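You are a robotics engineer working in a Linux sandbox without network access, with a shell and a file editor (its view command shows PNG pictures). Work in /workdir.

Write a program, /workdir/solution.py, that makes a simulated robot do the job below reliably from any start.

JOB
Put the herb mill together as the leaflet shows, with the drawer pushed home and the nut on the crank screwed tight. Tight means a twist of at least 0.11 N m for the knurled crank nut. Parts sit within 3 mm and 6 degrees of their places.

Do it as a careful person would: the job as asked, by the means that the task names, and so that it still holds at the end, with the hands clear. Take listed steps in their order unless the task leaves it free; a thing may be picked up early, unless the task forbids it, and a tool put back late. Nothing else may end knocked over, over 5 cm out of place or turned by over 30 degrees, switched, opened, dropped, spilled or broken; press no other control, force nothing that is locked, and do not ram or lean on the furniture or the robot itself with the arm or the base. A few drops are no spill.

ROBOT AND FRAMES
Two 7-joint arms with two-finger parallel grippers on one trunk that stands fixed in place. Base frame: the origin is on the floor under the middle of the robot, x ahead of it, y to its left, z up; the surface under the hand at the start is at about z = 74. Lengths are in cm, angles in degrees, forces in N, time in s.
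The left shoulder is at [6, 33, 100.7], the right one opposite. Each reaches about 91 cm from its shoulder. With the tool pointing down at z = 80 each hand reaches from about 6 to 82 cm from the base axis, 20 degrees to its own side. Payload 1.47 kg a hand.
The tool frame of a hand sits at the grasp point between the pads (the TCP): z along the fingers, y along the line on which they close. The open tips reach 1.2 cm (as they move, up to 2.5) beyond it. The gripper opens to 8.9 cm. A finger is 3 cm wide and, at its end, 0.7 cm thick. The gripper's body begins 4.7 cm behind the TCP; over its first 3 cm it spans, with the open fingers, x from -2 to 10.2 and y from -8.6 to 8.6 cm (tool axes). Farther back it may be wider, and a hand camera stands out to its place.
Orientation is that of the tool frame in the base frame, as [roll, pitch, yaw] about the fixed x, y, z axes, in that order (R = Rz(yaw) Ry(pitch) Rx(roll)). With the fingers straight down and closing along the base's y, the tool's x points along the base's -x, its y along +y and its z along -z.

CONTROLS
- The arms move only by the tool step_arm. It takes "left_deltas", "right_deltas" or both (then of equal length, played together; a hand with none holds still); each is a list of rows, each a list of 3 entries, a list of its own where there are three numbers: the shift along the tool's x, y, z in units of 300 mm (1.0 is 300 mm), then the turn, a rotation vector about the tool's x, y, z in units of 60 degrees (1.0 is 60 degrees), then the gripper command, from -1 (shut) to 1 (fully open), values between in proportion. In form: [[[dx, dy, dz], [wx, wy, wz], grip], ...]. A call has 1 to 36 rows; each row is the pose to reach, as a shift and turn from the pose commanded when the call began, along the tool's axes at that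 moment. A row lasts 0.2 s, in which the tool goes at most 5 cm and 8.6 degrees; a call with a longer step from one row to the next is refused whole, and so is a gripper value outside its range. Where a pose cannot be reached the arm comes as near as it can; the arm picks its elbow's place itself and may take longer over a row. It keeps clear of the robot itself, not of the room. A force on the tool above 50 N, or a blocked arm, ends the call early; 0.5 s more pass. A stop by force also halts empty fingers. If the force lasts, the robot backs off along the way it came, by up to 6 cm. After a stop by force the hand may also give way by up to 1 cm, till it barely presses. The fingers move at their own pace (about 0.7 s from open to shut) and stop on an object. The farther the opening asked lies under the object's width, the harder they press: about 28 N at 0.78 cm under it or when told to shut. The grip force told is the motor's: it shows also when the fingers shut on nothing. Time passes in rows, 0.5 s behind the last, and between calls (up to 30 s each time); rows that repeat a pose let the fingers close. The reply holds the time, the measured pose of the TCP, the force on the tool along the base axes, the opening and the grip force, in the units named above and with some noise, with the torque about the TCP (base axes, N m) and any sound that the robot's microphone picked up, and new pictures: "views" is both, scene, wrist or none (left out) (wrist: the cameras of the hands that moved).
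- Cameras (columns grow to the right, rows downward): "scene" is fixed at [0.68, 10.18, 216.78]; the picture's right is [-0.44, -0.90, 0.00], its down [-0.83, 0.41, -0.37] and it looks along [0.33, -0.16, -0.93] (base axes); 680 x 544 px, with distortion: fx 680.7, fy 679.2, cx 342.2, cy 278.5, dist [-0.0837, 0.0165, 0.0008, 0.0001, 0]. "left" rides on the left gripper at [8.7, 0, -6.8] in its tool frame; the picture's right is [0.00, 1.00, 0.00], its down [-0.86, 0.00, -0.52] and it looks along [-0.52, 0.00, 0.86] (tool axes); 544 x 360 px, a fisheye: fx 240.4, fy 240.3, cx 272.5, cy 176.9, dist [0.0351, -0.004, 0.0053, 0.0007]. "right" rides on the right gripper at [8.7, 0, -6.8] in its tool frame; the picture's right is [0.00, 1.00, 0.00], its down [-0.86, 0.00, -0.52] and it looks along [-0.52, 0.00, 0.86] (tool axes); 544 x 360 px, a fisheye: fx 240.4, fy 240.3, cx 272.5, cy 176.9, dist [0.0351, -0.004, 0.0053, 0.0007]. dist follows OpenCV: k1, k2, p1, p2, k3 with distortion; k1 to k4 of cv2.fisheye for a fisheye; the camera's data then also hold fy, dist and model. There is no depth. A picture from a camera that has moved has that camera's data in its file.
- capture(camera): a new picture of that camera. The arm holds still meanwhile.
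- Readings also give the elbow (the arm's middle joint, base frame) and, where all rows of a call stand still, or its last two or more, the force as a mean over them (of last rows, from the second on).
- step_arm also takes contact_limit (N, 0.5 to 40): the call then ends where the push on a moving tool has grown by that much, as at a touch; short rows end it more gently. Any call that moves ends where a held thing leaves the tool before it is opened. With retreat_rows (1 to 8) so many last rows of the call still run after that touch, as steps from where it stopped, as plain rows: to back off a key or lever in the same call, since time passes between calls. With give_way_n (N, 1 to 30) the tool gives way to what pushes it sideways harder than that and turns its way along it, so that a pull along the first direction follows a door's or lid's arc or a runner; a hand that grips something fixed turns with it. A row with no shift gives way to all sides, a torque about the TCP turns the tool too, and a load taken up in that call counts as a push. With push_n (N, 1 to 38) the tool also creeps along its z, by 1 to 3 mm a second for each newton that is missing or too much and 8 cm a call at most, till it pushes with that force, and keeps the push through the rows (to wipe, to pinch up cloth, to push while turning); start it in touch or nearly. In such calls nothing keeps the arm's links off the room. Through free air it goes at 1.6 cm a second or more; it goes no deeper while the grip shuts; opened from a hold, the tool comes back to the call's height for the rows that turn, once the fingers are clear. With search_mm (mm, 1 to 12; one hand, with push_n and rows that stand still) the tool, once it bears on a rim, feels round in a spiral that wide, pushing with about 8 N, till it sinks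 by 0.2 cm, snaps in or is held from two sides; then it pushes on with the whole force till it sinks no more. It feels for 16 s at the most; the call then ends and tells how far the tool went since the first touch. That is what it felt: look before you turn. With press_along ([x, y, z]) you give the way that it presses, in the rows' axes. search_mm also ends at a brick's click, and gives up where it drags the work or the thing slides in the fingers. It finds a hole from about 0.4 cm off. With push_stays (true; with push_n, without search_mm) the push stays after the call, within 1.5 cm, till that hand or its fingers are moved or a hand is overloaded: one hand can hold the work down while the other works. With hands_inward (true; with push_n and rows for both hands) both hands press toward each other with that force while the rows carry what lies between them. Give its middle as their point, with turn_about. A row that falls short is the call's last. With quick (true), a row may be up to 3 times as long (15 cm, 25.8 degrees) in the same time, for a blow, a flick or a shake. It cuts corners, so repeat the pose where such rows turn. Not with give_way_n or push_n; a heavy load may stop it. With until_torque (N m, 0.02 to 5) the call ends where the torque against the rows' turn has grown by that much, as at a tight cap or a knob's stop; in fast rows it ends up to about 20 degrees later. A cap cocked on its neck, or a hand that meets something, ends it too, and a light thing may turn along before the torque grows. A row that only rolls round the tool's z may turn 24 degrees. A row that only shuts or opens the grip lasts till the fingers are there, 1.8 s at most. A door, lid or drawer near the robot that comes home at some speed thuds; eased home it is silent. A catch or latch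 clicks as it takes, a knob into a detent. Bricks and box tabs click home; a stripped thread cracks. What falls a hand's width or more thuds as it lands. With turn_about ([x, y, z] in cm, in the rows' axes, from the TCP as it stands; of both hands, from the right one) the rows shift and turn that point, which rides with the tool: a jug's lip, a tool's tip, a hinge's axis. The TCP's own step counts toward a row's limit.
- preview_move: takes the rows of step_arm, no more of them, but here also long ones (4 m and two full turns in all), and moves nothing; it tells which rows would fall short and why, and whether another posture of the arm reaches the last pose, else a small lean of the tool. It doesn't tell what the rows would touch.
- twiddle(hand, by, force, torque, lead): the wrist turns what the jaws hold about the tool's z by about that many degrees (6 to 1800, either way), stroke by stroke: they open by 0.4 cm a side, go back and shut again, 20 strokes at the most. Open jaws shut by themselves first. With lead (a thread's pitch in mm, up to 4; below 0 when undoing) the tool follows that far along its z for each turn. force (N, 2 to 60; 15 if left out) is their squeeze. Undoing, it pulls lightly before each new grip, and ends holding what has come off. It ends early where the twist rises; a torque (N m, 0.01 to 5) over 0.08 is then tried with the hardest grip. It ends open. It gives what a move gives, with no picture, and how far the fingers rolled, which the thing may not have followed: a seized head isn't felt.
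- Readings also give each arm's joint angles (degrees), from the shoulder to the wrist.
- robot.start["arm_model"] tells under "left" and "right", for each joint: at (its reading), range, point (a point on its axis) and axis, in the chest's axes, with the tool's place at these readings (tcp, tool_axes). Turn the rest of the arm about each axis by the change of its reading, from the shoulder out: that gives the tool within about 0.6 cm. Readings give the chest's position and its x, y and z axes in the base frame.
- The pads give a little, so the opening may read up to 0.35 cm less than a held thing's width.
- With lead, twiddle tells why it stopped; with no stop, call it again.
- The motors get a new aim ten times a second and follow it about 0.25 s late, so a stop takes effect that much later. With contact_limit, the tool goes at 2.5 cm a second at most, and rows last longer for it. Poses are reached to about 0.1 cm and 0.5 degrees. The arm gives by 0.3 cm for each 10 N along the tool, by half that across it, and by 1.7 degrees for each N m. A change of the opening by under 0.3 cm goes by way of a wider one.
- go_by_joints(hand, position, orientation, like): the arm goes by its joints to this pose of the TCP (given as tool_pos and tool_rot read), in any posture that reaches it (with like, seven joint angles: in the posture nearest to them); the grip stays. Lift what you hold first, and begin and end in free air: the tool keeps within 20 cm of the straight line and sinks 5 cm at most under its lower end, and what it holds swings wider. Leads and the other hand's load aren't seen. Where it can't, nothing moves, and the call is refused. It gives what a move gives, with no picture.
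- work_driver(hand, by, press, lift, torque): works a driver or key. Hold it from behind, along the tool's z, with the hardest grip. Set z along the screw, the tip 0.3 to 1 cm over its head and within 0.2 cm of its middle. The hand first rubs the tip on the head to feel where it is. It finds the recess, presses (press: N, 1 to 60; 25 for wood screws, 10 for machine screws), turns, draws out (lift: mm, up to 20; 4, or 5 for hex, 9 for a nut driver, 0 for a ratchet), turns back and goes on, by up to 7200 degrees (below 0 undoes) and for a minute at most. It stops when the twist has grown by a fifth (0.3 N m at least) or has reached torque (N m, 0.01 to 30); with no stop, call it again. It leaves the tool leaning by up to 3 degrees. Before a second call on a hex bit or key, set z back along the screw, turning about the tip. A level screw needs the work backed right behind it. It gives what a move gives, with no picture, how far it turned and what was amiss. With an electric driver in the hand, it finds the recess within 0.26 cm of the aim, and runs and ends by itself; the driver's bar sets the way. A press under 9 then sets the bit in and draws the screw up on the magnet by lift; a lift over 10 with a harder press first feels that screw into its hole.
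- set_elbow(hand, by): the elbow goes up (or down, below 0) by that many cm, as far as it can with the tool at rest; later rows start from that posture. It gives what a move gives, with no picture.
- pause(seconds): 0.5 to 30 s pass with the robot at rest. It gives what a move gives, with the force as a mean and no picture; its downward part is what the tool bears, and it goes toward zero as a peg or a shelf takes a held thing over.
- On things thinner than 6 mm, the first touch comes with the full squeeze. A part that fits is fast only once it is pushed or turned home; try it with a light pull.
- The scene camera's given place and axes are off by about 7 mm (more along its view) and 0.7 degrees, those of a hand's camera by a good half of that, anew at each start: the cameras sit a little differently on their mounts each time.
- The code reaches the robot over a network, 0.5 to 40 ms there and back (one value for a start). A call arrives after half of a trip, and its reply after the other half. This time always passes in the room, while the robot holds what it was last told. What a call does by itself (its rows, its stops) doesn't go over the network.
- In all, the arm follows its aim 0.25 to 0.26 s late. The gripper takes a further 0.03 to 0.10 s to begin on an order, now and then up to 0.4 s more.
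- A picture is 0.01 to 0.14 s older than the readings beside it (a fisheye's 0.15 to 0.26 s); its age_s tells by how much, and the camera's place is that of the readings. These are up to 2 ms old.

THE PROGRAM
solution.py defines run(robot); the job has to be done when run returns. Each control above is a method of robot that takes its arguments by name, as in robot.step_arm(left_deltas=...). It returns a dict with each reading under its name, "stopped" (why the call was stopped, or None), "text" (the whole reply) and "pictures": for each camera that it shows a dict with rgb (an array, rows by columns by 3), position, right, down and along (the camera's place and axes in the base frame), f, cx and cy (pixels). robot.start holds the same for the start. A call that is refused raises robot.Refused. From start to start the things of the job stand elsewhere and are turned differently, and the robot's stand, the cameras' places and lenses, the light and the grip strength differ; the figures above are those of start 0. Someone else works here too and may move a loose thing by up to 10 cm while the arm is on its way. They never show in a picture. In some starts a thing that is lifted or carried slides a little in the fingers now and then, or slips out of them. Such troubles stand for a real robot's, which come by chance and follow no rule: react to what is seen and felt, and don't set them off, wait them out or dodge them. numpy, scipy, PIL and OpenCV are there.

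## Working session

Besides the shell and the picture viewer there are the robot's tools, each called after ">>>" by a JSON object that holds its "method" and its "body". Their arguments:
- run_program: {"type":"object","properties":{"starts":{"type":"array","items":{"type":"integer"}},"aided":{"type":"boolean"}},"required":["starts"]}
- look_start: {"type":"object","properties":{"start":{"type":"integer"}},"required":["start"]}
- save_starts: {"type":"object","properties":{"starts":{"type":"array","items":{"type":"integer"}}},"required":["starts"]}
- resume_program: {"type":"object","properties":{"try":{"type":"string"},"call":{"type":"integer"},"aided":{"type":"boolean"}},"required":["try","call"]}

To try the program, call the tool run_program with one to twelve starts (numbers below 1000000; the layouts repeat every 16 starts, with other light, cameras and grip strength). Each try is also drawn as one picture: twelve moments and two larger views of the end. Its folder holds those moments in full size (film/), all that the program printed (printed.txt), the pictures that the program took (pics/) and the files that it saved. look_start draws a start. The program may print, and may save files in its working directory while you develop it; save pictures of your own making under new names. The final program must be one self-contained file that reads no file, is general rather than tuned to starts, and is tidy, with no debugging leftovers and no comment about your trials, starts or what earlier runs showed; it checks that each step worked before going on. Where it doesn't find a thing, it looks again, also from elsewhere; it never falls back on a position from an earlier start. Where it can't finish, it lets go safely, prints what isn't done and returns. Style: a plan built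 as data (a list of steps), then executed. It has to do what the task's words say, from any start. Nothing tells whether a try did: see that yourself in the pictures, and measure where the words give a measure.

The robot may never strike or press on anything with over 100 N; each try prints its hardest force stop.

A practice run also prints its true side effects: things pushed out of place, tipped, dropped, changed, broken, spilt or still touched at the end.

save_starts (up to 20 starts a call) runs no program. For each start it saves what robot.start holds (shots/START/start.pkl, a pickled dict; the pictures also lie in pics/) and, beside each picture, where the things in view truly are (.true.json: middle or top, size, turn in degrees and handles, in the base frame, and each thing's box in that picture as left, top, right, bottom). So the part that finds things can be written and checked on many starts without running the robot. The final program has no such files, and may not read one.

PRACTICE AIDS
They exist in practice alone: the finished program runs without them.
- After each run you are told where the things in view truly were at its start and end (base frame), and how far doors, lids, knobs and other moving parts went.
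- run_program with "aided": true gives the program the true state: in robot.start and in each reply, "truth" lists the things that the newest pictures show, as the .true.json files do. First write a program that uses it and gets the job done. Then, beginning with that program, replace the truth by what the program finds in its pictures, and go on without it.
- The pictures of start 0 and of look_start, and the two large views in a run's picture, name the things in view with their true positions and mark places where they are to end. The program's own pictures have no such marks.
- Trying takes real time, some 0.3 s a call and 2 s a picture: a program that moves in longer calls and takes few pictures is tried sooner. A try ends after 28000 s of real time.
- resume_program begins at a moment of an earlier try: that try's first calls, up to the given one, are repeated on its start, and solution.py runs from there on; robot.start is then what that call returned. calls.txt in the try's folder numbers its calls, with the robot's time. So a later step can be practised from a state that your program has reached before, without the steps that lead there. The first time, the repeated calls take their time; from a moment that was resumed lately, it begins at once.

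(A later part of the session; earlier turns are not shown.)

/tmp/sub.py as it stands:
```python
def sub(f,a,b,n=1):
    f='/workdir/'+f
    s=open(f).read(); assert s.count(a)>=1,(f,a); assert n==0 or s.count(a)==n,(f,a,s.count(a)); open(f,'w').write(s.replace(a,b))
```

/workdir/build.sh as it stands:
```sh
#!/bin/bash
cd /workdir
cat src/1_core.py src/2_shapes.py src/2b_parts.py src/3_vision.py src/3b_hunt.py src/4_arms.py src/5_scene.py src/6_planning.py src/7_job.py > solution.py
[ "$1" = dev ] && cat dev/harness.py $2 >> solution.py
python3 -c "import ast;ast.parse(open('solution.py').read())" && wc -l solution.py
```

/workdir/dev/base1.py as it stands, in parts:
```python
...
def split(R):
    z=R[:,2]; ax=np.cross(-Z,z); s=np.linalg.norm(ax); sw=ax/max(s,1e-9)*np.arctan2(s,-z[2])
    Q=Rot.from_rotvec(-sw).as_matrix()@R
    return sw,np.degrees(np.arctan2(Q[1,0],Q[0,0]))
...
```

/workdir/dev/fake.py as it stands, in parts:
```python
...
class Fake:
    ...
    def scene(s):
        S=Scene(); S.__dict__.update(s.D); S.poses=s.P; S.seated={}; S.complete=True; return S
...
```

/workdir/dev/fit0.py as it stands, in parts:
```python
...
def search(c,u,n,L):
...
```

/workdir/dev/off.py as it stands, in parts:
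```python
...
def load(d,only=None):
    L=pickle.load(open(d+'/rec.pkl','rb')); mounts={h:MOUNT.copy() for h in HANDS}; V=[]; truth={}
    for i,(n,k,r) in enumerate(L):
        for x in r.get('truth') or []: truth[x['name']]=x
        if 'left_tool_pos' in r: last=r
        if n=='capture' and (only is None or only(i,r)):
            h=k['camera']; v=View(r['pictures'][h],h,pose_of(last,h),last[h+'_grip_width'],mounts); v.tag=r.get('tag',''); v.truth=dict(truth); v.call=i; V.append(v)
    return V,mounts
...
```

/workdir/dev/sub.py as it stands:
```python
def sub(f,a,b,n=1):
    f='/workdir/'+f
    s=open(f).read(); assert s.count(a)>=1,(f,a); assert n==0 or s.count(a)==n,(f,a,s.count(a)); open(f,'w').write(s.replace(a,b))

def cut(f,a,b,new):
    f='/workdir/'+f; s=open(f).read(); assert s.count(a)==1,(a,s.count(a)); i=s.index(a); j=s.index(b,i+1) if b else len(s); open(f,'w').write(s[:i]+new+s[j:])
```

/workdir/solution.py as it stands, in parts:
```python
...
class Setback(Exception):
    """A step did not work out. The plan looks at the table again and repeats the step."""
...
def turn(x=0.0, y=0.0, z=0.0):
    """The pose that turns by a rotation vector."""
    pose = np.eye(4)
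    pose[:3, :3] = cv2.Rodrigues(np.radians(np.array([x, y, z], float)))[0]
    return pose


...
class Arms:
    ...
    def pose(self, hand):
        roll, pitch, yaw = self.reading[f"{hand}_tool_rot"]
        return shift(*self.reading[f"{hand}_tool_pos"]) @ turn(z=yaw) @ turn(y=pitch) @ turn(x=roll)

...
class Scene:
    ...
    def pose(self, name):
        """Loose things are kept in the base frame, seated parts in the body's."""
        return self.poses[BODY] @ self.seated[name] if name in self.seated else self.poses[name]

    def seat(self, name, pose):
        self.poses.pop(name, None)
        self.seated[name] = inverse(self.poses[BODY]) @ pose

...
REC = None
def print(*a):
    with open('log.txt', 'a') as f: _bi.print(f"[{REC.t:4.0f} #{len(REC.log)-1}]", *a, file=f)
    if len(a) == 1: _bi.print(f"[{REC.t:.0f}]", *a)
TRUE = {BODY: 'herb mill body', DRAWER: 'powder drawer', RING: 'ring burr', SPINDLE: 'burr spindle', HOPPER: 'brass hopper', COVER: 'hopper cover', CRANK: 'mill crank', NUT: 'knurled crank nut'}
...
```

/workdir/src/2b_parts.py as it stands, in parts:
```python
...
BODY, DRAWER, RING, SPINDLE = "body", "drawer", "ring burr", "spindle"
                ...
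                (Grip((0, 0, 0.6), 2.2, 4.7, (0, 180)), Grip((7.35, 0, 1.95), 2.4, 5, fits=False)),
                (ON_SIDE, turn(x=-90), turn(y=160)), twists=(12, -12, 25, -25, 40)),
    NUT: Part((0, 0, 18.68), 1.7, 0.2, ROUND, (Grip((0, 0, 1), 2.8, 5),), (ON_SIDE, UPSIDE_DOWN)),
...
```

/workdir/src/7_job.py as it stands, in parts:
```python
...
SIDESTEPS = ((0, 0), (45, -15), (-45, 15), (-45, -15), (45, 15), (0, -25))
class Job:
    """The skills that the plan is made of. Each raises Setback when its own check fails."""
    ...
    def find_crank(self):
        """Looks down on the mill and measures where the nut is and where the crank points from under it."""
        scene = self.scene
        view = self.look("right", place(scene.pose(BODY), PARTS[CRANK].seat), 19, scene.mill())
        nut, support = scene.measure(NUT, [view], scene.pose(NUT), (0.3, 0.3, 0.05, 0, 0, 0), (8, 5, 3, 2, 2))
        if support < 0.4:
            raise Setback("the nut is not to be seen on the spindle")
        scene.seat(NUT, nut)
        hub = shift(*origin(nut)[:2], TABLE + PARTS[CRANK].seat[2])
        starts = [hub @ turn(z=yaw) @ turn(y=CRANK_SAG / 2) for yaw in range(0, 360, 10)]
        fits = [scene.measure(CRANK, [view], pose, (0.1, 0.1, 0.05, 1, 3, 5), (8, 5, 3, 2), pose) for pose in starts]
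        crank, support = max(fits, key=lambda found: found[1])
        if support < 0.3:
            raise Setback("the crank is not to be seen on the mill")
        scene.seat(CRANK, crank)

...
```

```bash
cd /workdir/dev && python3 - <<'EOF'
from sub import sub
sub('src/7_job.py','''        if support < 0.3:
            raise Setback("the crank is not to be seen on the mill")''','''        if support < 0.37:
            raise Setback("the crank is not to be seen on the mill")''')
EOF
cd /workdir && ./build.sh && awk 'length>120' solution.py; grep -n "truth\|open(\|pickle\|HARNESS" solution.py; python3 -m pyflakes solution.py 2>&1 | head; python3 -c "import solution; print(len(solution.PLAN), solution.ATTEMPTS)"; md5sum solution.py; diff solution_batch023.py.bak solution.py
```

```text
2184 solution.py
python3.13: No module named pyflakes
13 12
b2e619148618034a384508adf2f19acf  solution.py
257a258
> LEAFLET_TOP, WALL_TOP = 27, 40
720c721
< REST_JOINTS, WIDEST_ELBOW = [-12, 6, 0, 99, 0, 75, -12], 46
---
> REST_JOINTS, WIDEST_ELBOW, WRIST_BULGE = [-12, 6, 0, 99, 0, 75, -12], 46, 13
760a762,767
> def flank_of(hand, tool):
>     """The point to which the wrist bulges sideways, set so high that only the wall can be in its way."""
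>     x, y, _ = SHOULDER[hand] + wrist_of(hand, tool)
>     return x, y + SIDE[hand] * WRIST_BULGE, TABLE + LEAFLET_TOP + 3
> 
> 
990c997
<         self.ground[CELLS[..., 1] > np.maximum(np.polyval(edge, CELLS[..., 0]), 56)] = TABLE + 40
---
>         self.ground[CELLS[..., 1] > np.maximum(np.polyval(edge, CELLS[..., 0]), 56)] = TABLE + WALL_TOP
1007c1014
<                 self.ground[under] = TABLE + np.minimum(2 * x[under] + 2, 27)
---
>                 self.ground[under] = TABLE + np.minimum(2 * x[under] + 2, LEAFLET_TOP)
1084c1091
<         ignored = [np.c_[CELLS[dull][:, :2], np.minimum(self.ground[dull], TABLE + 27)]]
---
>         ignored = [np.c_[CELLS[dull][:, :2], np.minimum(self.ground[dull], TABLE + LEAFLET_TOP)]]
1161c1168
<     """How far the forearm, or a cloud of points that rides with the tool, dips into the things below it."""
---
>     """How far the arm, or a cloud of points that rides with the tool, dips into the things on the table."""
1163c1170,1171
<     return dip(heights, np.vstack([place(tool, cloud), forearm[forearm[:, 2] < TABLE + TALLEST_MILL + 3]]))
---
>     low = forearm[forearm[:, 2] < TABLE + TALLEST_MILL + 3]
>     return dip(heights, np.vstack([place(tool, cloud), low, flank_of(hand, tool)]))
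1193c1201
< def plan_viewpoint(scene, hand, target, distance, subject=(), turned=0, lean=30):
---
> def plan_viewpoint(scene, hand, target, distance, subject, turned, lean):
1353c1361
<     fair = (room > 1.8) & (elbow_room(heights < TABLE + 7) > 12)
---
>     fair = (room > 1.8) & (elbow_room(heights < TABLE + 7) > 12) & (elbow_room(heights < TABLE + WALL_TOP) > 24)
1474a1483,1488
> # Until the nut is tight, the weight of the knob tilts the crank by this much.
> CRANK_SAG = 8
> 
> # When a step fails again and again, the cameras look from elsewhere: turned and leant by this much more.
> SIDESTEPS = ((0, 0), (45, -15), (-45, 15), (-45, -15), (45, 15), (0, -25))
> 
1483a1498
>         self.sidestep = SIDESTEPS[0]
1555,1556c1570,1572
<     def look(self, hand, target, distance, subject, **wish):
<         self.bring(hand, plan_viewpoint(self.scene, hand, target, distance, subject, **wish), FULL_OPENING)
---
>     def look(self, hand, target, distance, subject, turned=0, lean=30):
>         turned, lean = np.add((turned, lean), self.sidestep)
>         self.bring(hand, plan_viewpoint(self.scene, hand, target, distance, subject, turned, lean), FULL_OPENING)
1709,1710c1725
<         gap = pose[2, 3] - seat[2, 3]
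<         if support < 0.35 or gap > PARTS[name].last_gap + 0.15:
---
>         if support < 0.35 or pose[2, 3] - seat[2, 3] > PARTS[name].last_gap + 0.15:
1714c1729
<         scene.seat(name, shift(z=-gap) @ pose)
---
>         scene.seat(name, shift(*origin(seat) - origin(pose)) @ pose)
1948c1963
<         self.check_seat(name, self.shoot(hand), seat @ turn(y=8) if name == CRANK else seat)
---
>         self.check_seat(name, self.shoot(hand), seat @ turn(y=CRANK_SAG) if name == CRANK else seat)
1980c1995
<         """Looks down on the mill and measures where the crank points and where the nut is."""
---
>         """Looks down on the mill and measures where the nut is and where the crank points from under it."""
1982,1990c1997,1998
<         view = self.look("right", origin(scene.pose(CRANK)), 19, scene.mill())
<         hub = origin(scene.pose(CRANK))
<         starts = [shift(*hub) @ turn(z=yaw) @ turn(y=tilt_of(scene.pose(CRANK))) for yaw in range(0, 360, 10)]
<         rough = max(starts, key=lambda pose: scene.measure(CRANK, [view], pose, (0, 0, 0, 0, 3, 5), (6, 3), pose)[1])
<         pose, support = scene.measure(CRANK, [view], rough, (0.2, 0.2, 0.05, 1, 5, 5), (6, 4, 3, 2), rough)
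<         if support < 0.4:
<             raise Setback("the crank is not to be seen on the mill")
<         scene.seat(CRANK, pose)
<         pose, support = scene.measure(NUT, [view], scene.pose(NUT), (0.2, 0.2, 0.05, 0, 0, 0))
---
>         view = self.look("right", place(scene.pose(BODY), PARTS[CRANK].seat), 19, scene.mill())
>         nut, support = scene.measure(NUT, [view], scene.pose(NUT), (0.3, 0.3, 0.05, 0, 0, 0), (8, 5, 3, 2, 2))
1993c2001,2008
<         scene.seat(NUT, pose)
---
>         scene.seat(NUT, nut)
>         hub = shift(*origin(nut)[:2], TABLE + PARTS[CRANK].seat[2])
>         starts = [hub @ turn(z=yaw) @ turn(y=CRANK_SAG / 2) for yaw in range(0, 360, 10)]
>         fits = [scene.measure(CRANK, [view], pose, (0.1, 0.1, 0.05, 1, 3, 5), (8, 5, 3, 2), pose) for pose in starts]
>         crank, support = max(fits, key=lambda found: found[1])
>         if support < 0.37:
>             raise Setback("the crank is not to be seen on the mill")
>         scene.seat(CRANK, crank)
2057d2071
<                 scene.seat(CRANK, shift(*origin(scene.pose(CRANK))))
2144c2158
< ATTEMPTS = 12
---
> ATTEMPTS = 2 * len(SIDESTEPS)
2149a2164
>         job.sidestep = SIDESTEPS[count // 2]
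```

>>> {"method": "run_program", "body": {"starts": [184,185,186,187,188,189]}}

```text
start 184: the program ran to its end; ended at 1167 s after 658 calls; force stops 0; side effects: none; picture: runs/026_start184/film.png
truly, at the start (base frame, cm): herb mill body middle [42.6, 10.3, 78.8], turned -112.0 degrees; powder drawer middle [63.7, 49.7, 77.0], turned -88.0 degrees; ring burr middle [59.8, 17.5, 75.1], turned -35.0 degrees; burr spindle middle [68.8, 34.4, 81.4], turned -88.0 degrees; brass hopper middle [66.1, 5.7, 76.8], turned -76.0 degrees; hopper cover middle [56.6, -26.5, 76.0], turned -46.0 degrees; mill crank middle [41.2, -10.4, 75.9], turned -119.0 degrees; knurled crank nut middle [74.0, -6.9, 74.9], turned -76.0 degrees; crank board middle [59.1, -16.8, 74.5], turned -90.0 degrees; burr board middle [64.0, 42.2, 75.5], turned -88.0 degrees
truly, at the end (base frame, cm): herb mill body middle [42.6, 10.3, 78.8], turned -112.0 degrees; powder drawer middle [40.5, 11.2, 78.4], turned -112.0 degrees; ring burr middle [42.6, 10.2, 84.1], turned -114.0 degrees; brass hopper middle [42.6, 10.3, 87.0], turned -98.0 degrees; hopper cover middle [42.6, 10.3, 90.4], turned 21.0 degrees; mill crank middle [41.4, 6.8, 93.6], turned -108.0 degrees; knurled crank nut middle [42.6, 10.3, 93.6], turned -170.0 degrees; burr board middle [64.0, 42.2, 75.5], turned -88.0 degrees; crank board middle [59.1, -16.8, 74.5], turned -90.0 degrees
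slide the drawer into the body: the drawer is no longer where it was
put the crank on the square: the crank slipped out of the fingers
put the crank on the square: the crank slipped out of the fingers
put the crank on the square: the crank slipped out of the fingers
put the crank on the square: the fingers met something on their way to the crank
put the crank on the square: the fingers met something on their way to the crank
put the crank on the square: the crank slipped out of the fingers
start the nut on its thread: the nut slipped out of the fingers
The herb mill is put together.

start 185: the program ran to its end; ended at 607 s after 348 calls; force stops 0; side effects: none; picture: runs/026_start185/film.png
truly, at the start (base frame, cm): herb mill body middle [65.8, -7.1, 78.8], turned -58.0 degrees; powder drawer middle [57.7, 32.3, 77.0], turned -152.0 degrees; ring burr middle [47.6, -6.1, 75.1], turned 21.0 degrees; burr spindle middle [64.5, 17.7, 81.4], turned -75.0 degrees; brass hopper middle [46.1, -52.1, 76.8], turned -20.0 degrees; hopper cover middle [67.0, -39.0, 76.0], turned -98.0 degrees; mill crank middle [61.2, -24.1, 76.7], turned 140.0 degrees; knurled crank nut middle [43.0, -26.8, 74.9], turned 20.0 degrees; crank board middle [62.2, -32.5, 74.5], turned -90.0 degrees; burr board middle [58.1, 24.3, 75.5], turned -75.0 degrees
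truly, at the end (base frame, cm): herb mill body middle [58.4, -2.2, 78.8], turned -60.0 degrees; powder drawer middle [56.4, -3.4, 78.4], turned -60.0 degrees; ring burr middle [58.4, -2.2, 84.1], turned 120.0 degrees; brass hopper middle [58.4, -2.2, 87.0], turned 56.0 degrees; hopper cover middle [58.4, -2.2, 90.4], turned -67.0 degrees; mill crank middle [60.5, -5.2, 93.6], turned -56.0 degrees; knurled crank nut middle [58.4, -2.2, 93.6], turned 39.0 degrees; crank board middle [62.2, -32.5, 74.5], turned -90.0 degrees; burr board middle [58.1, 24.3, 75.5], turned -75.0 degrees; mill leaflet middle [89.1, -27.9, 87.3], turned -84.0 degrees
start the nut on its thread: the nut is no longer where it was
The herb mill is put together.

start 186: the program ran to its end; ended at 552 s after 308 calls; force stops 0; side effects: none; picture: runs/026_start186/film.png
truly, at the start (base frame, cm): herb mill body middle [58.2, 15.9, 78.8], turned -4.0 degrees; powder drawer middle [60.5, 48.8, 77.0], turned 148.0 degrees; ring burr middle [60.2, 34.5, 75.9], turned -68.0 degrees; burr spindle middle [67.5, 33.8, 81.4], turned -88.0 degrees; brass hopper middle [61.8, 2.7, 76.8], turned 2.0 degrees; hopper cover middle [66.1, -7.5, 76.0], turned 25.0 degrees; mill crank middle [47.3, -34.5, 75.9], turned 157.0 degrees; knurled crank nut middle [36.1, -18.5, 74.9], turned -151.0 degrees; crank board middle [60.4, -17.1, 74.5], turned -88.0 degrees; burr board middle [62.8, 41.6, 75.5], turned -88.0 degrees
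truly, at the end (base frame, cm): herb mill body middle [52.5, 10.2, 78.8], turned -3.0 degrees; powder drawer middle [52.4, 7.9, 78.4], turned -3.0 degrees; ring burr middle [52.5, 10.2, 84.1], turned 176.0 degrees; brass hopper middle [52.5, 10.2, 87.0], turned -1.0 degrees; hopper cover middle [52.5, 10.2, 90.4], turned 24.0 degrees; mill crank middle [56.2, 10.3, 93.6], turned 2.0 degrees; knurled crank nut middle [52.5, 10.2, 93.6], turned -36.0 degrees; burr board middle [62.8, 41.6, 75.5], turned -88.0 degrees; crank board middle [60.4, -17.1, 74.5], turned -88.0 degrees
The herb mill is put together.

start 187: the program ran to its end; ended at 734 s after 418 calls; force stops 0; side effects: none; picture: runs/026_start187/film.png
truly, at the start (base frame, cm): herb mill body middle [67.1, -8.1, 78.8], turned -110.0 degrees; powder drawer middle [56.5, 31.0, 77.0], turned -135.0 degrees; ring burr middle [48.7, 9.2, 75.7], turned 0.0 degrees; burr spindle middle [62.7, 17.2, 81.4], turned -82.0 degrees; brass hopper middle [40.2, -21.6, 76.8], turned -85.0 degrees; hopper cover middle [62.7, -38.1, 76.0], turned -6.0 degrees; mill crank middle [36.4, -30.8, 75.9], turned 7.0 degrees; knurled crank nut middle [56.2, -37.0, 75.7], turned -126.0 degrees; crank board middle [62.7, -32.6, 74.5], turned -96.0 degrees; burr board middle [57.2, 24.6, 75.5], turned -83.0 degrees
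truly, at the end (base frame, cm): herb mill body middle [56.5, -4.1, 78.8], turned -111.0 degrees; powder drawer middle [54.3, -3.2, 78.4], turned -111.0 degrees; ring burr middle [56.5, -4.1, 84.1], turned 70.0 degrees; brass hopper middle [56.5, -4.1, 87.0], turned -61.0 degrees; hopper cover middle [56.4, -4.1, 90.4], turned 18.0 degrees; mill crank middle [55.4, -7.7, 93.6], turned -108.0 degrees; knurled crank nut middle [56.5, -4.1, 93.6], turned 149.0 degrees; crank board middle [62.7, -32.6, 74.5], turned -96.0 degrees; burr board middle [57.2, 24.6, 75.5], turned -83.0 degrees
slide the drawer into the body: the drawer is no longer where it was
start the nut on its thread: the nut slipped out of the fingers
The herb mill is put together.

start 188: the program ran to its end; ended at 564 s after 331 calls; force stops 0; side effects: none; picture: runs/026_start188/film.png
truly, at the start (base frame, cm): herb mill body middle [45.0, -0.4, 78.8], turned -58.0 degrees; powder drawer middle [61.0, 34.2, 77.0], turned -155.0 degrees; ring burr middle [75.3, 12.8, 75.1], turned 1.0 degrees; burr spindle middle [63.3, 18.3, 81.4], turned -90.0 degrees; brass hopper middle [41.2, -16.1, 76.8], turned -106.0 degrees; hopper cover middle [66.8, -50.8, 75.2], turned -153.0 degrees; mill crank middle [64.9, -19.9, 76.7], turned 167.0 degrees; knurled crank nut middle [74.1, -40.4, 75.7], turned -44.0 degrees; burr board middle [58.8, 26.4, 75.5], turned -90.0 degrees
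truly, at the end (base frame, cm): herb mill body middle [45.0, -0.4, 78.8], turned -58.0 degrees; powder drawer middle [43.1, -1.7, 78.4], turned -58.0 degrees; ring burr middle [44.9, -0.5, 84.1], turned -58.0 degrees; brass hopper middle [45.0, -0.4, 87.0], turned -74.0 degrees; hopper cover middle [45.0, -0.5, 90.4], turned -121.0 degrees; mill crank middle [47.2, -3.5, 93.6], turned -54.0 degrees; knurled crank nut middle [45.0, -0.5, 93.6], turned 64.0 degrees; crank board middle [66.0, -31.2, 74.5], turned -93.0 degrees; burr board middle [58.8, 26.4, 75.5], turned -90.0 degrees
The herb mill is put together.

start 189: the program ran to its end; ended at 1680 s after 1139 calls; force stops 0; side effects: none; picture: runs/026_start189/film.png
truly, at the start (base frame, cm): herb mill body middle [71.4, 13.5, 78.8], turned -151.0 degrees; powder drawer middle [65.3, 53.8, 77.0], turned -105.0 degrees; ring burr middle [63.5, 33.0, 76.1], turned -42.0 degrees; burr spindle middle [73.5, 37.9, 81.4], turned -88.0 degrees; brass hopper middle [82.0, -17.7, 76.8], turned -78.0 degrees; hopper cover middle [67.2, -18.0, 76.0], turned -152.0 degrees; mill crank middle [52.0, 13.1, 75.9], turned 23.0 degrees; knurled crank nut middle [52.4, -9.3, 74.9], turned -27.0 degrees; burr board middle [68.7, 45.7, 75.5], turned -88.0 degrees; crank board middle [68.3, -18.0, 74.5], turned -91.0 degrees
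truly, at the end (base frame, cm): herb mill body middle [56.5, 4.2, 78.8], turned -149.0 degrees; powder drawer middle [55.4, 6.2, 78.4], turned -149.0 degrees; ring burr middle [56.5, 4.2, 84.1], turned -150.0 degrees; brass hopper middle [56.5, 4.2, 87.0], turned 13.0 degrees; hopper cover middle [56.5, 4.1, 90.4], turned -86.0 degrees; mill crank middle [53.4, 2.0, 93.6], turned -145.0 degrees; knurled crank nut middle [56.5, 4.1, 93.6], turned -64.0 degrees; burr board middle [68.7, 45.7, 75.5], turned -88.0 degrees; crank board middle [68.3, -18.0, 74.5], turned -91.0 degrees
slide the drawer into the body: the crank slipped out of the fingers
seat the ring burr in the notches: the ring burr slipped out of the fingers
set the spindle through the ring: the spindle has slid in the fingers
set the spindle through the ring: the spindle does not go in
set the spindle through the ring: the spindle slipped out of the fingers
set the spindle through the ring: the spindle slipped out of the fingers
put the crank on the square: the crank does not go in
put the crank on the square: the crank does not go in
put the crank on the square: the crank does not go in
The herb mill is put together.
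```

View /workdir/runs/026_start189/film.png

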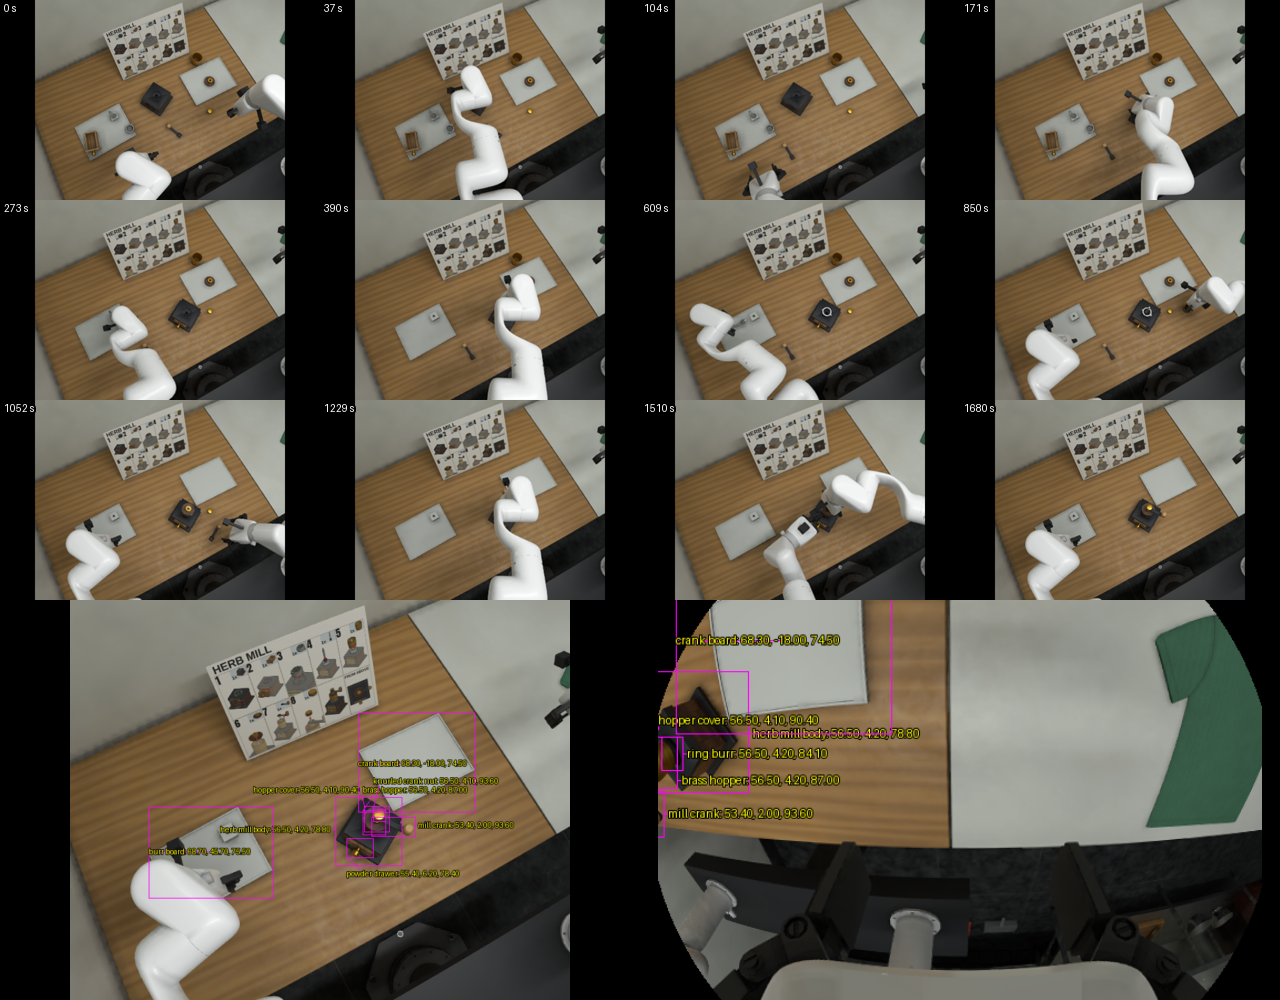

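View /workdir/runs/026_start184/film.png

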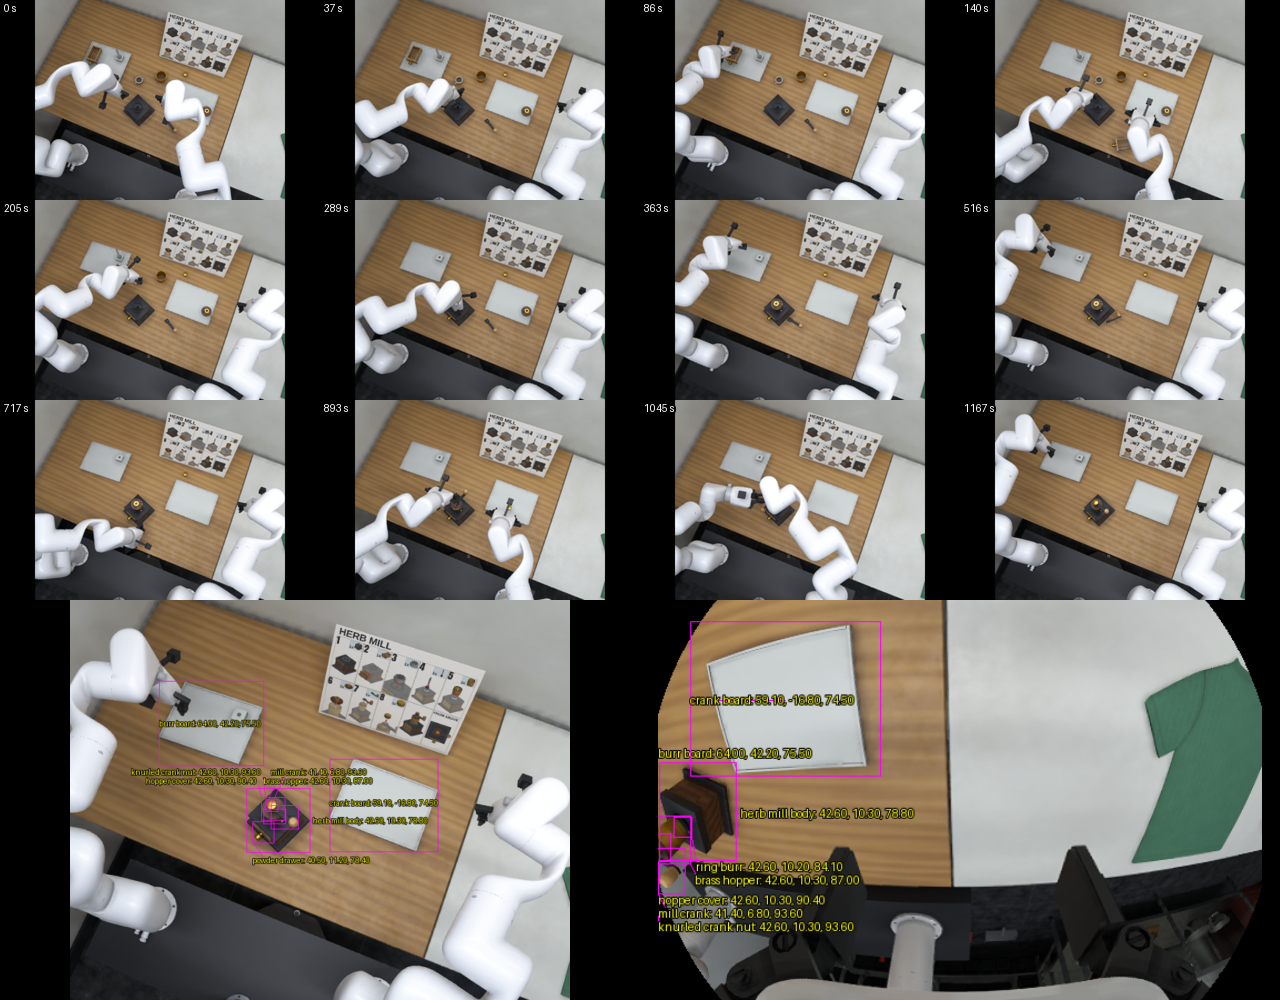

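```bash
cd /workdir && python3 - <<'EOF'
import json,glob,numpy as np
np.set_printoptions(precision=2,suppress=True)
for f in sorted(glob.glob('/workdir/runs/026_start189/pics/*_*t.json'),key=lambda f:int(f.split('/')[-1].split('_')[0])):
    d=json.load(open(f)); p=np.array(d['position']); a=np.array(d['along']); R=np.array([d['right'],d['down'],d['along']]).T
    M=np.array([[0, -0.8558, -0.5173],[1,0,0],[0,-0.5173,0.8558]]); T=R@M.T; tcp=p-T@[8.68,0,-6.76]
    n=int(f.split('/')[-1].split('_')[0])
    if n>500 and np.hypot(*(tcp[:2]-[56.5,4.2]))<3: print(f.split('/')[-1],tcp,round(np.degrees(np.arctan2(T[1,0],T[0,0]))),T[:,2])
EOF
```

```text
501_right.json [55.74  3.81 94.27] -60 [ 0.33  0.27 -0.9 ]
514_left.json [54.85  2.16 91.48] 45 [ 0.65  0.68 -0.34]
527_left.json [54.71  2.33 96.91] 47 [ 0.65  0.67 -0.35]
558_right.json [56.52  3.96 92.02] 31 [-0. -0. -1.]
564_right.json [56.31  4.13 97.13] 31 [ 0.  0. -1.]
577_right.json [56.4   4.17 99.65] 46 [-0.  0. -1.]
583_right.json [56.3   4.09 97.98] 46 [ 0.  0. -1.]
598_left.json [56.5   4.14 98.5 ] -12 [ 0. -0. -1.]
738_left.json [56.37  4.08 98.36] -13 [ 0.  0. -1.]
866_left.json [56.45  4.09 98.42] -13 [-0. -0. -1.]
1017_left.json [56.5   3.96 98.37] -13 [-0.  0. -1.]
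1059_left.json [56.62  4.16 99.46] -37 [-0.    0.01 -1.  ]
1074_right.json [56.49  4.15 98.89] 94 [-0.  0. -1.]
1194_right.json [ 58.38   5.62 102.  ] 37 [ 0.07  0.06 -1.  ]
1199_left.json [ 58.77   2.95 101.9 ] -30 [ 0.08 -0.04 -1.  ]
```

```bash
cd /workdir && cat runs/02[0-6]_*/printed.txt | sed 's/^\[[0-9]*\] //; s/^[^:]*: //' | sort | uniq -c | sort -rn | head -40; echo; for d in runs/02[0-6]_*; do n=$(grep -c "slipped\|slid\b\|askew" $d/printed.txt); [ $n -gt 0 ] && echo "$(basename $d) $(grep 'slipped\|has slid\|askew' $d/printed.txt | sed 's/.*: the //; s/ slipped.*//; s/ has slid.*/(slid)/; s/ hangs.*/(askew)/' | tr '\n' ',')"; done; python3 - <<'EOF'
import glob,re
for f in sorted(glob.glob('runs/02[01245]_*/log.txt')):
    n=0; out=[]; fell=False
    for l in open(f):
        if 'PICK' in l: n=0; z=[]
        if 'spindle slipped' in l: fell=True
        m=re.search(r"step \S*insert \{'contact_limit': 3\} \w \[([^]]*)\]",l)
        if m: n+=1; z.append(m[1].split()[-1][:4])
        if 'INSERTED crank' in l or 'crank does not go in' in l: out.append((n,z[:14] if n>1 else ''))
    if fell or any(o[0]>1 for o in out): print(f[5:17],'spindle fell' if fell else '',out)
EOF
```

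```text
     56 The herb mill is put together.
     25 the crank is not to be seen on the mill
     19 the crank slipped out of the fingers
     15 the ring burr slipped out of the fingers
     11 the drawer is no longer where it was
      9 the crank does not go in
      6 the spindle slipped out of the fingers
      6 the hopper slipped out of the fingers
      6 the cover slipped out of the fingers
      5 the nut slipped out of the fingers
      5 the drawer slipped out of the fingers
      3 the spindle does not go in
      3 the ring burr is no longer where it was
      2 the spindle has slid in the fingers
      2 the hopper is no longer where it was
      2 the fingers met something on their way to the crank
      2 the crank is no longer where it was
      2 screw the nut tight; turn the crank to the side; check the finished mill
      1 the ring burr does not go in
      1 the nut is no longer where it was
      1 the front of the body cannot be made out
      1 the fingers met something on their way to the ring burr
      1 the drawer jams
      1 the drawer hangs askew in the fingers
      1 the drawer does not go in
      1 put the crank on the square; start the nut on its thread; screw the nut tight; turn the crank to the side; check the finished mill
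      1 a move ended early: stopped in row 14 (left hand): the arm was blocked (forearm on something outside); the commanded pose is now the measured one

020_start114 spindle,crank,crank,crank,
020_start117 ring burr,ring burr,
020_start120 spindle,
020_start123 spindle,hopper,hopper,cover,crank,crank,
021_start126 cover,nut,
021_start132 cover,
021_start136 ring burr,nut,
021_start139 spindle(slid),
021_start146 crank,drawer,crank,nut,
022_start160 drawer,
022_start161 ring burr,
022_start163 hopper,drawer,crank,crank,crank,
022_start164 drawer,ring burr,
022_start165 cover,cover,
022_start166 drawer,ring burr,
022_start169 ring burr,
022_start171 ring burr,ring burr,
023_start172 ring burr,ring burr,ring burr,ring burr,cover,
023_start178 hopper,hopper,
023_start179 drawer(askew),spindle,crank,
025_start164 crank,crank,
025_start166 ring burr,hopper,crank,
026_start184 crank,crank,crank,crank,nut,
026_start187 nut,
026_start189 crank,ring burr,spindle(slid),spindle,spindle,
020_start114 spindle fell [(19, ['96.5', '96.5', '96.5', '96.5', '96.5', '96.5', '96.5', '96.5', '96.5', '96.5', '96.6', '96.5', '96.5', '96.6']), (19, ['96.5', '96.5', '96.5', '96.5', '96.5', '96.5', '96.5', '96.5', '96.5', '96.5', '96.5', '96.5', '96.5', '96.5']), (19, ['96.5', '96.5', '96.5', '96.5', '96.5', '96.5', '96.5', '96.5', '96.6', '96.6', '96.6', '96.6', '96.6', '96.6']), (19, ['96.5', '96.5', '96.5', '96.5', '96.5', '96.5', '96.5', '96.5', '96.5', '96.5', '96.5', '96.5', '96.5', '96.5']), (19, ['96.6', '96.5', '96.6', '96.6', '96.6', '96.5', '96.6', '96.6', '96.6', '96.5', '96.5', '96.6', '96.5', '96.5']), (19, ['96.5', '96.5', '96.5', '96.5', '96.5', '96.5', '96.5', '96.5', '96.5', '96.5', '96.5', '96.5', '96.5', '96.5'])]
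020_start120 spindle fell [(1, '')]
020_start123 spindle fell [(8, ['95.1', '95.2', '95.1', '95.1', '95.2', '95.0', '95.2', '94.3'])]
021_start139  [(9, ['95.2', '95.2', '95.2', '95.2', '95.2', '95.2', '95.1', '95.2', '94.4'])]
025_start166  [(12, ['96.5', '96.5', '96.5', '96.5', '96.5', '96.5', '96.5', '96.5', '96.5', '96.5', '96.5', '94.4'])]
```

```bash
cd /workdir && for r in 025_start164 022_start163 021_start146 020_start123 025_start166; do echo == $r; grep -h "PICK crank\|PUT crank\|crank slipped\|HUNT.*crank" runs/$r/log.txt | awk '/HUNT/{h=$0;next}{if(h)print h; h=""; print}' | sed 's/ goal \[[^]]*\] \[[^]]*\]//' | cut -c1-170; done
```

```text
== 025_start164
[ 353 #200]   PICK crank True right lean 0 twist 64 w 2.18 err [-0.12 -0.03 -0.02 -0.7 ] truetilt 0
[ 356 #202] put the crank on the square: the crank slipped out of the fingers
[ 399 #224]    HUNT 3v r10 score 0.52 crank 0.73 [ 41.02 -44.45  75.9 ] tilt 0 err [-0.01 -0.06 -0.    0.05] truetilt 0
[ 416 #234]   PICK crank True right lean 0 twist 47 w 2.21 err [-0.01 -0.03 -0.01 -0.1 ] truetilt 0
[ 420 #236] put the crank on the square: the crank slipped out of the fingers
[ 482 #264]    HUNT 6v r5 score 0.51 crank 0.75 [ 44.31 -37.51  75.9 ] tilt 0 err [-0.02  0.01 -0.   -0.32] truetilt 0
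[ 504 #274]   PICK crank True right lean 0 twist 25 w 2.21 err [ 0.03 -0.01  0.01 -0.2 ] truetilt 0
== 022_start163
[ 567 #310]   PICK crank True False 
[ 579 #319]   PICK crank False left lean 8 twist -2 w 2.38 err [-0.11 -0.01 -0.   -1.1 ] truetilt 0
[ 579 #319]   PUT crank [ 37.38 -14.73  74.  ] 0
[ 609 #335]   PICK crank True right lean 0 twist 30 w 2.19 err [ 0.02 -0.03 -0.   -0.2 ] truetilt 0
[ 612 #337] put the crank on the square: the crank slipped out of the fingers
[ 656 #358]    HUNT 3v r10 score 0.50 crank 0.78 [41.16 -7.29 75.9 ] tilt 0 err [-0.04 -0.03  0.    0.31] truetilt 0
[ 677 #369]   PICK crank True right lean 0 twist 30 w 2.22 err [-0.06 -0.04 -0.   -0.6 ] truetilt 0
[ 680 #371] put the crank on the square: the crank slipped out of the fingers
[ 726 #393]    HUNT 3v r10 score 0.51 crank 0.78 [41.12 -7.61 75.9 ] tilt 0 err [ 0.03 -0.05  0.    0.31] truetilt 0
[ 748 #404]   PICK crank True right lean 0 twist 29 w 2.21 err [-0.09 -0.1   0.03 -0.6 ] truetilt 0
[ 751 #406] put the crank on the square: the crank slipped out of the fingers
[ 795 #428]    HUNT 3v r10 score 0.58 crank 0.77 [42.37 -5.72 75.9 ] tilt 0 err [-0.06 -0.04  0.   -0.23] truetilt 0
[ 815 #439]   PICK crank True right lean 0 twist 28 w 2.2 err [-0.07 -0.07 -0.03 -0.2 ] truetilt 0
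== 021_start146
[ 115 #44]   PICK crank False left lean 0 twist 4 w 2.36 err [-0.01 -0.04 -0.    0.8 ] truetilt 0
[ 115 #44]   PUT crank [ 30.13 -19.23  74.  ] 0
[ 118 #46] slide the drawer into the body: the crank slipped out of the fingers
[ 171 #66]    HUNT 3v r10 score 0.59 crank 0.78 [37.42 -8.64 75.9 ] tilt 0 err [ 0.05 -0.07  0.    0.38] truetilt 0
[ 545 #267]   PICK crank True right lean 0 twist 59 w 2.19 err [-0.04 -0.14  0.02 -0.6 ] truetilt 0
[ 548 #269] put the crank on the square: the crank slipped out of the fingers
[ 592 #290]    HUNT 3v r10 score 0.58 crank 0.78 [37.4  -8.92 75.9 ] tilt 0 err [ 0.01 -0.05  0.    0.15] truetilt 0
[ 614 #301]   PICK crank True right lean 0 twist 60 w 2.19 err [-0.   -0.18 -0.04  0.1 ] truetilt 0
== 020_start123
[ 911 #487]   PICK crank True False 
[ 923 #496]   PICK crank False right lean 0 twist 2 w 2.39 err [ 0.06 -0.05  0.03  0.8 ] truetilt 0
[ 923 #496]   PUT crank [ 39.77 -23.12  74.  ] 0
[ 926 #498] put the crank on the square: the crank slipped out of the fingers
[ 988 #526]    HUNT 6v r5 score 0.52 crank 0.74 [ 38.59 -26.39  75.9 ] tilt 0 err [-0.05  0.03  0.   -0.47] truetilt 0
[1009 #536]   PICK crank True right lean 0 twist 15 w 2.17 err [-0.1  -0.07  0.04 -0.5 ] truetilt 0
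[1012 #538] put the crank on the square: the crank slipped out of the fingers
[1057 #560]    HUNT 3v r10 score 0.52 crank 0.76 [ 42.64 -25.41  75.9 ] tilt 0 err [ 0.01 -0.02  0.   -0.19] truetilt 0
[1075 #570]   PICK crank True right lean 0 twist 18 w 2.19 err [-0.02  0.03 -0.03  0.  ] truetilt 0
== 025_start166
[ 596 #289]   PICK crank True right lean 0 twist -56 w 2.18 err [-0.1   0.16 -0.02  0.1 ] truetilt 0
[ 599 #291] put the crank on the square: the crank slipped out of the fingers
[ 674 #323]    HUNT 3v r10 score 0.32 crank 0.36 [ 43.96 -24.06  75.9 ] tilt 60 [[44.0, -23.8, 75.2], 90]
[ 692 #332]   PICK crank False right lean 58 twist 41 w 2.36 err [1.   1.51 1.24 0.13] truetilt 90
[ 692 #332]   PUT crank [ 40.68 -29.2   74.44] 20
[ 712 #342]    HUNT 3v r10 score 0.52 crank 0.66 [ 40.62 -32.8   75.9 ] tilt 0 err [ 0.04  0.02  0.   -0.28] truetilt 0
[ 730 #351]   PICK crank True right lean 0 twist 79 w 2.19 err [ 0.03 -0.18 -0.03 -0.3 ] truetilt 0
```

```bash
cd /workdir && cp solution.py solution_batch026.py.bak && cd dev && python3 - <<'EOF'
from sub import sub
sub('src/2b_parts.py',"twists=(12, -12, 25, -25, 40))","twists=(10, -10, 20, 30, 40, -20, -30, -40))")
sub('src/7_job.py',"ATTEMPTS = 2 * len(SIDESTEPS)\n","ATTEMPTS = 20\n")
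sub('src/7_job.py',"SIDESTEPS[count // 2]","SIDESTEPS[count // 2 % len(SIDESTEPS)]")
EOF
cd /workdir && cat > dev/x_square.py <<'EOF'

_seats = Job.crank_seats
def _wrong(self):
    if not hasattr(self, 'spoilt'):
        yaw = REC.truth[TRUE[BODY]]['yaw']
        self.spoilt = 36 if yaw > -30 else -15 if yaw > -65 else 45
        self.scene.seat(SPINDLE, self.scene.pose(SPINDLE) @ turn(z=self.spoilt)); print(f'belief off by {self.spoilt}')
    return _seats(self)
Job.crank_seats = _wrong
EOF
./build.sh dev dev/x_square.py
```

```text
2277 solution.py
```

>>> {"method": "run_program", "body": {"starts": [186,188,177], "aided": true}}

```text
start 186: the program ran to its end; ended at 624 s after 385 calls; force stops 0; side effects: none; picture: runs/027_start186/film.png
truly, at the start (base frame, cm): herb mill body middle [58.2, 15.9, 78.8], turned -4.0 degrees; powder drawer middle [60.5, 48.8, 77.0], turned 148.0 degrees; ring burr middle [60.2, 34.5, 75.9], turned -68.0 degrees; burr spindle middle [67.5, 33.8, 81.4], turned -88.0 degrees; brass hopper middle [61.8, 2.7, 76.8], turned 2.0 degrees; hopper cover middle [66.1, -7.5, 76.0], turned 25.0 degrees; mill crank middle [47.3, -34.5, 75.9], turned 157.0 degrees; knurled crank nut middle [36.1, -18.5, 74.9], turned -151.0 degrees; crank board middle [60.4, -17.1, 74.5], turned -88.0 degrees; burr board middle [62.8, 41.6, 75.5], turned -88.0 degrees
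truly, at the end (base frame, cm): herb mill body middle [52.5, 10.5, 78.8], turned -3.0 degrees; powder drawer middle [52.3, 8.2, 78.4], turned -3.0 degrees; ring burr middle [52.4, 10.4, 84.1], turned 175.0 degrees; brass hopper middle [52.4, 10.5, 87.0], turned -1.0 degrees; hopper cover middle [52.5, 10.5, 90.4], turned 22.0 degrees; mill crank middle [56.2, 10.5, 93.6], turned 0.0 degrees; knurled crank nut middle [52.5, 10.5, 93.6], turned -46.0 degrees; burr board middle [62.8, 41.6, 75.5], turned -88.0 degrees; crank board middle [60.4, -17.1, 74.5], turned -88.0 degrees
[337] belief off by 36
[624] The herb mill is put together.

start 188: the program ran to its end; ended at 594 s after 353 calls; force stops 0; side effects: none; picture: runs/027_start188/film.png
truly, at the start (base frame, cm): herb mill body middle [45.0, -0.4, 78.8], turned -58.0 degrees; powder drawer middle [61.0, 34.2, 77.0], turned -155.0 degrees; ring burr middle [75.3, 12.8, 75.1], turned 1.0 degrees; burr spindle middle [63.3, 18.3, 81.4], turned -90.0 degrees; brass hopper middle [41.2, -16.1, 76.8], turned -106.0 degrees; hopper cover middle [66.8, -50.8, 75.2], turned -153.0 degrees; mill crank middle [64.9, -19.9, 76.7], turned 167.0 degrees; knurled crank nut middle [74.1, -40.4, 75.7], turned -44.0 degrees; burr board middle [58.8, 26.4, 75.5], turned -90.0 degrees
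truly, at the end (base frame, cm): herb mill body middle [45.0, -0.4, 78.8], turned -58.0 degrees; powder drawer middle [43.0, -1.6, 78.4], turned -58.0 degrees; ring burr middle [45.0, -0.5, 84.1], turned -58.0 degrees; brass hopper middle [45.0, -0.5, 87.0], turned -73.0 degrees; hopper cover middle [45.0, -0.5, 90.4], turned -118.0 degrees; mill crank middle [47.2, -3.5, 93.6], turned -54.0 degrees; knurled crank nut middle [45.0, -0.5, 93.6], turned 62.0 degrees; crank board middle [66.0, -31.2, 74.5], turned -93.0 degrees; burr board middle [58.8, 26.4, 75.5], turned -90.0 degrees
[87] slide the drawer into the body: the drawer is no longer where it was
[298] belief off by -15
[594] The herb mill is put together.

start 177: the program ran to its end; ended at 708 s after 425 calls; force stops 0; side effects: none; picture: runs/027_start177/film.png
truly, at the start (base frame, cm): herb mill body middle [69.5, -0.9, 78.8], turned -131.0 degrees; powder drawer middle [64.7, 31.3, 77.0], turned -89.0 degrees; ring burr middle [76.4, 27.1, 75.8], turned -9.0 degrees; burr spindle middle [69.6, 15.9, 81.4], turned -89.0 degrees; brass hopper middle [53.6, -15.2, 76.8], turned -85.0 degrees; hopper cover middle [77.6, -32.1, 75.2], turned 82.0 degrees; mill crank middle [77.0, -20.9, 75.9], turned 91.0 degrees; knurled crank nut middle [72.1, -45.3, 75.7], turned 132.0 degrees; crank board middle [62.4, -36.0, 74.5], turned -83.0 degrees
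truly, at the end (base frame, cm): herb mill body middle [58.3, -0.2, 78.8], turned -133.0 degrees; powder drawer middle [56.6, 1.3, 78.4], turned -133.0 degrees; ring burr middle [58.3, -0.2, 84.1], turned 47.0 degrees; brass hopper middle [58.3, -0.3, 87.0], turned -83.0 degrees; hopper cover middle [58.2, -0.3, 90.4], turned 40.0 degrees; mill crank middle [56.0, -3.2, 93.6], turned -128.0 degrees; knurled crank nut middle [58.3, -0.3, 93.7], turned 91.0 degrees; crank board middle [62.4, -36.0, 74.5], turned -83.0 degrees; burr board middle [64.9, 23.8, 75.5], turned -89.0 degrees
[379] belief off by 45
[708] The herb mill is put together.
```

```bash
cd /workdir && ./build.sh && for d in runs/027_*; do echo == $d; sed -n '/belief off/,/STEP start_nut/p' $d/log.txt | grep "belief\|insert\|INSERTED\|check_seat\|: the" | sed "s/\['stopped.*//; s/{'contact_limit': 3}//" | cut -c1-170; done
```

```text
2184 solution.py
== runs/027_start177
[ 379 #230] belief off by 45
[ 396 #241]       step fetch/set_aside/put_down  r [37.59  9.39 77.92] F[-0.1, 1.0, 0.9] w2.37 
[ 427 #260]       step mount/insert  l [58.35 -0.2  95.29] F[0.0, -0.6, 0.0] w2.2 
[ 430 #263]       step mount/insert  l [58.25 -0.4  95.34] F[0.8, 1.2, -0.2] w2.2 
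[ 435 #269]       step mount/insert  l [58.24 -0.2  95.29] F[0.6, -1.9, 0.7] w2.2 
[ 439 #273]       step mount/insert  l [58.36 -0.15 95.32] F[0.1, 0.2, -0.2] w2.2 
[ 442 #277]       step mount/insert  l [58.36 -0.31 95.29] F[-1.1, -0.7, 0.7] w2.2 
[ 445 #280]       step mount/insert  l [58.26 -0.28 95.29] F[0.7, -0.6, -0.2] w2.2 
[ 448 #283]       step mount/insert  l [58.27 -0.25 95.29] F[0.0, 0.3, 0.6] w2.2 
[ 453 #287]       step mount/insert  l [58.34 -0.39 95.27] F[-0.2, 0.3, 0.5] w2.2 
[ 458 #293]       step mount/insert  l [58.27 -0.25 95.21] F[-0.6, 0.1, 0.1] w2.2 
[ 462 #297]       step mount/insert  l [58.28 -0.28 94.47] F[0.7, -1.7, 0.9] w2.2 
[ 462 #297]   INSERTED crank [-0.02  0.05  0.05]
[ 464 #300]    measure check_seat crank 0.54 [58.31 -0.33 91.91] yaw -88.2 tilt 9.4 moved [ 0.03 -0.03  0.16] err [ 0.01  0.18  1.31 -1.17] truetilt 9
== runs/027_start186
[ 337 #202] belief off by 36
[ 357 #217]       step mount/insert  r [52.47 10.42 95.22] F[0.5, 1.0, 0.9] w2.2 
[ 362 #223]       step mount/insert  r [52.5  10.45 95.25] F[0.0, -0.3, 0.1] w2.2 
[ 367 #229]       step mount/insert  r [52.34 10.49 95.25] F[0.2, 0.0, 0.7] w2.2 
[ 371 #233]       step mount/insert  r [52.57 10.63 95.28] F[-0.4, -1.1, -0.2] w2.2 
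[ 375 #237]       step mount/insert  r [52.5  10.5  95.25] F[-0.4, -0.9, 0.0] w2.2 
[ 378 #241]       step mount/insert  r [52.57 10.53 95.25] F[-0.2, -0.8, 0.3] w2.2 
[ 384 #247]       step mount/insert  r [52.46 10.47 95.22] F[1.0, -0.4, 0.6] w2.2 
[ 387 #250]       step mount/insert  r [52.51 10.51 95.25] F[0.2, 0.0, -0.3] w2.2 
[ 390 #253]       step mount/insert  r [52.45 10.46 95.2 ] F[-0.7, -0.2, 0.6] w2.2 
[ 393 #256]       step mount/insert  r [52.49 10.51 95.17] F[0.0, 0.3, 0.4] w2.2 
[ 399 #262]       step mount/insert  r [52.48 10.45 95.19] F[-0.3, 0.4, -0.1] w2.2 
[ 404 #267]       step mount/insert  r [52.58 10.53 95.12] F[-0.2, 0.0, -1.4] w2.2 
[ 410 #273]       step mount/insert  r [52.56 10.49 94.44] F[-0.2, -0.3, 1.0] w2.2 
[ 410 #273]   INSERTED crank [-0.02  0.03  0.03]
[ 412 #276]    measure check_seat crank 0.75 [52.42 10.41 91.93] yaw -137.7 tilt 9.8 moved [-0.09 -0.04  0.18] err [ 0.21  0.09  1.33 -0.73] truetilt 9
== runs/027_start188
[ 298 #175] belief off by -15
[ 314 #186]       step fetch/set_aside/put_down  r [ 49.21 -29.43  76.9 ] F[0.0, -0.8, 1.4] w2.21 
[ 337 #206]       step mount/insert  r [45.06 -0.33 96.37] F[-0.4, -0.5, 0.0] w2.2 
[ 341 #210]       step mount/insert  r [45.01 -0.43 95.16] F[0.5, -0.2, 0.4] w2.2 
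[ 344 #213]       step mount/insert  r [44.91 -0.55 95.16] F[-0.1, -0.7, 0.0] w2.2 
[ 349 #219]       step mount/insert  r [44.93 -0.41 95.18] F[-0.2, 0.0, 1.1] w2.2 
[ 351 #222]       step mount/insert  r [45.   -0.38 95.19] F[-0.4, 0.3, -0.2] w2.2 
[ 356 #228]       step mount/insert  r [45.09 -0.43 95.17] F[-0.8, -0.4, 0.7] w2.2 
[ 362 #234]       step mount/insert  r [45.   -0.47 94.41] F[0.2, -1.1, 0.0] w2.2 
[ 362 #234]   INSERTED crank [0.11 0.07 0.  ]
[ 364 #237]    measure check_seat crank 0.75 [44.91 -0.63 91.79] yaw -104.7 tilt 8.9 moved [-0.09 -0.19  0.04] err [-0.04  0.1   1.19  0.34] truetilt 9
```

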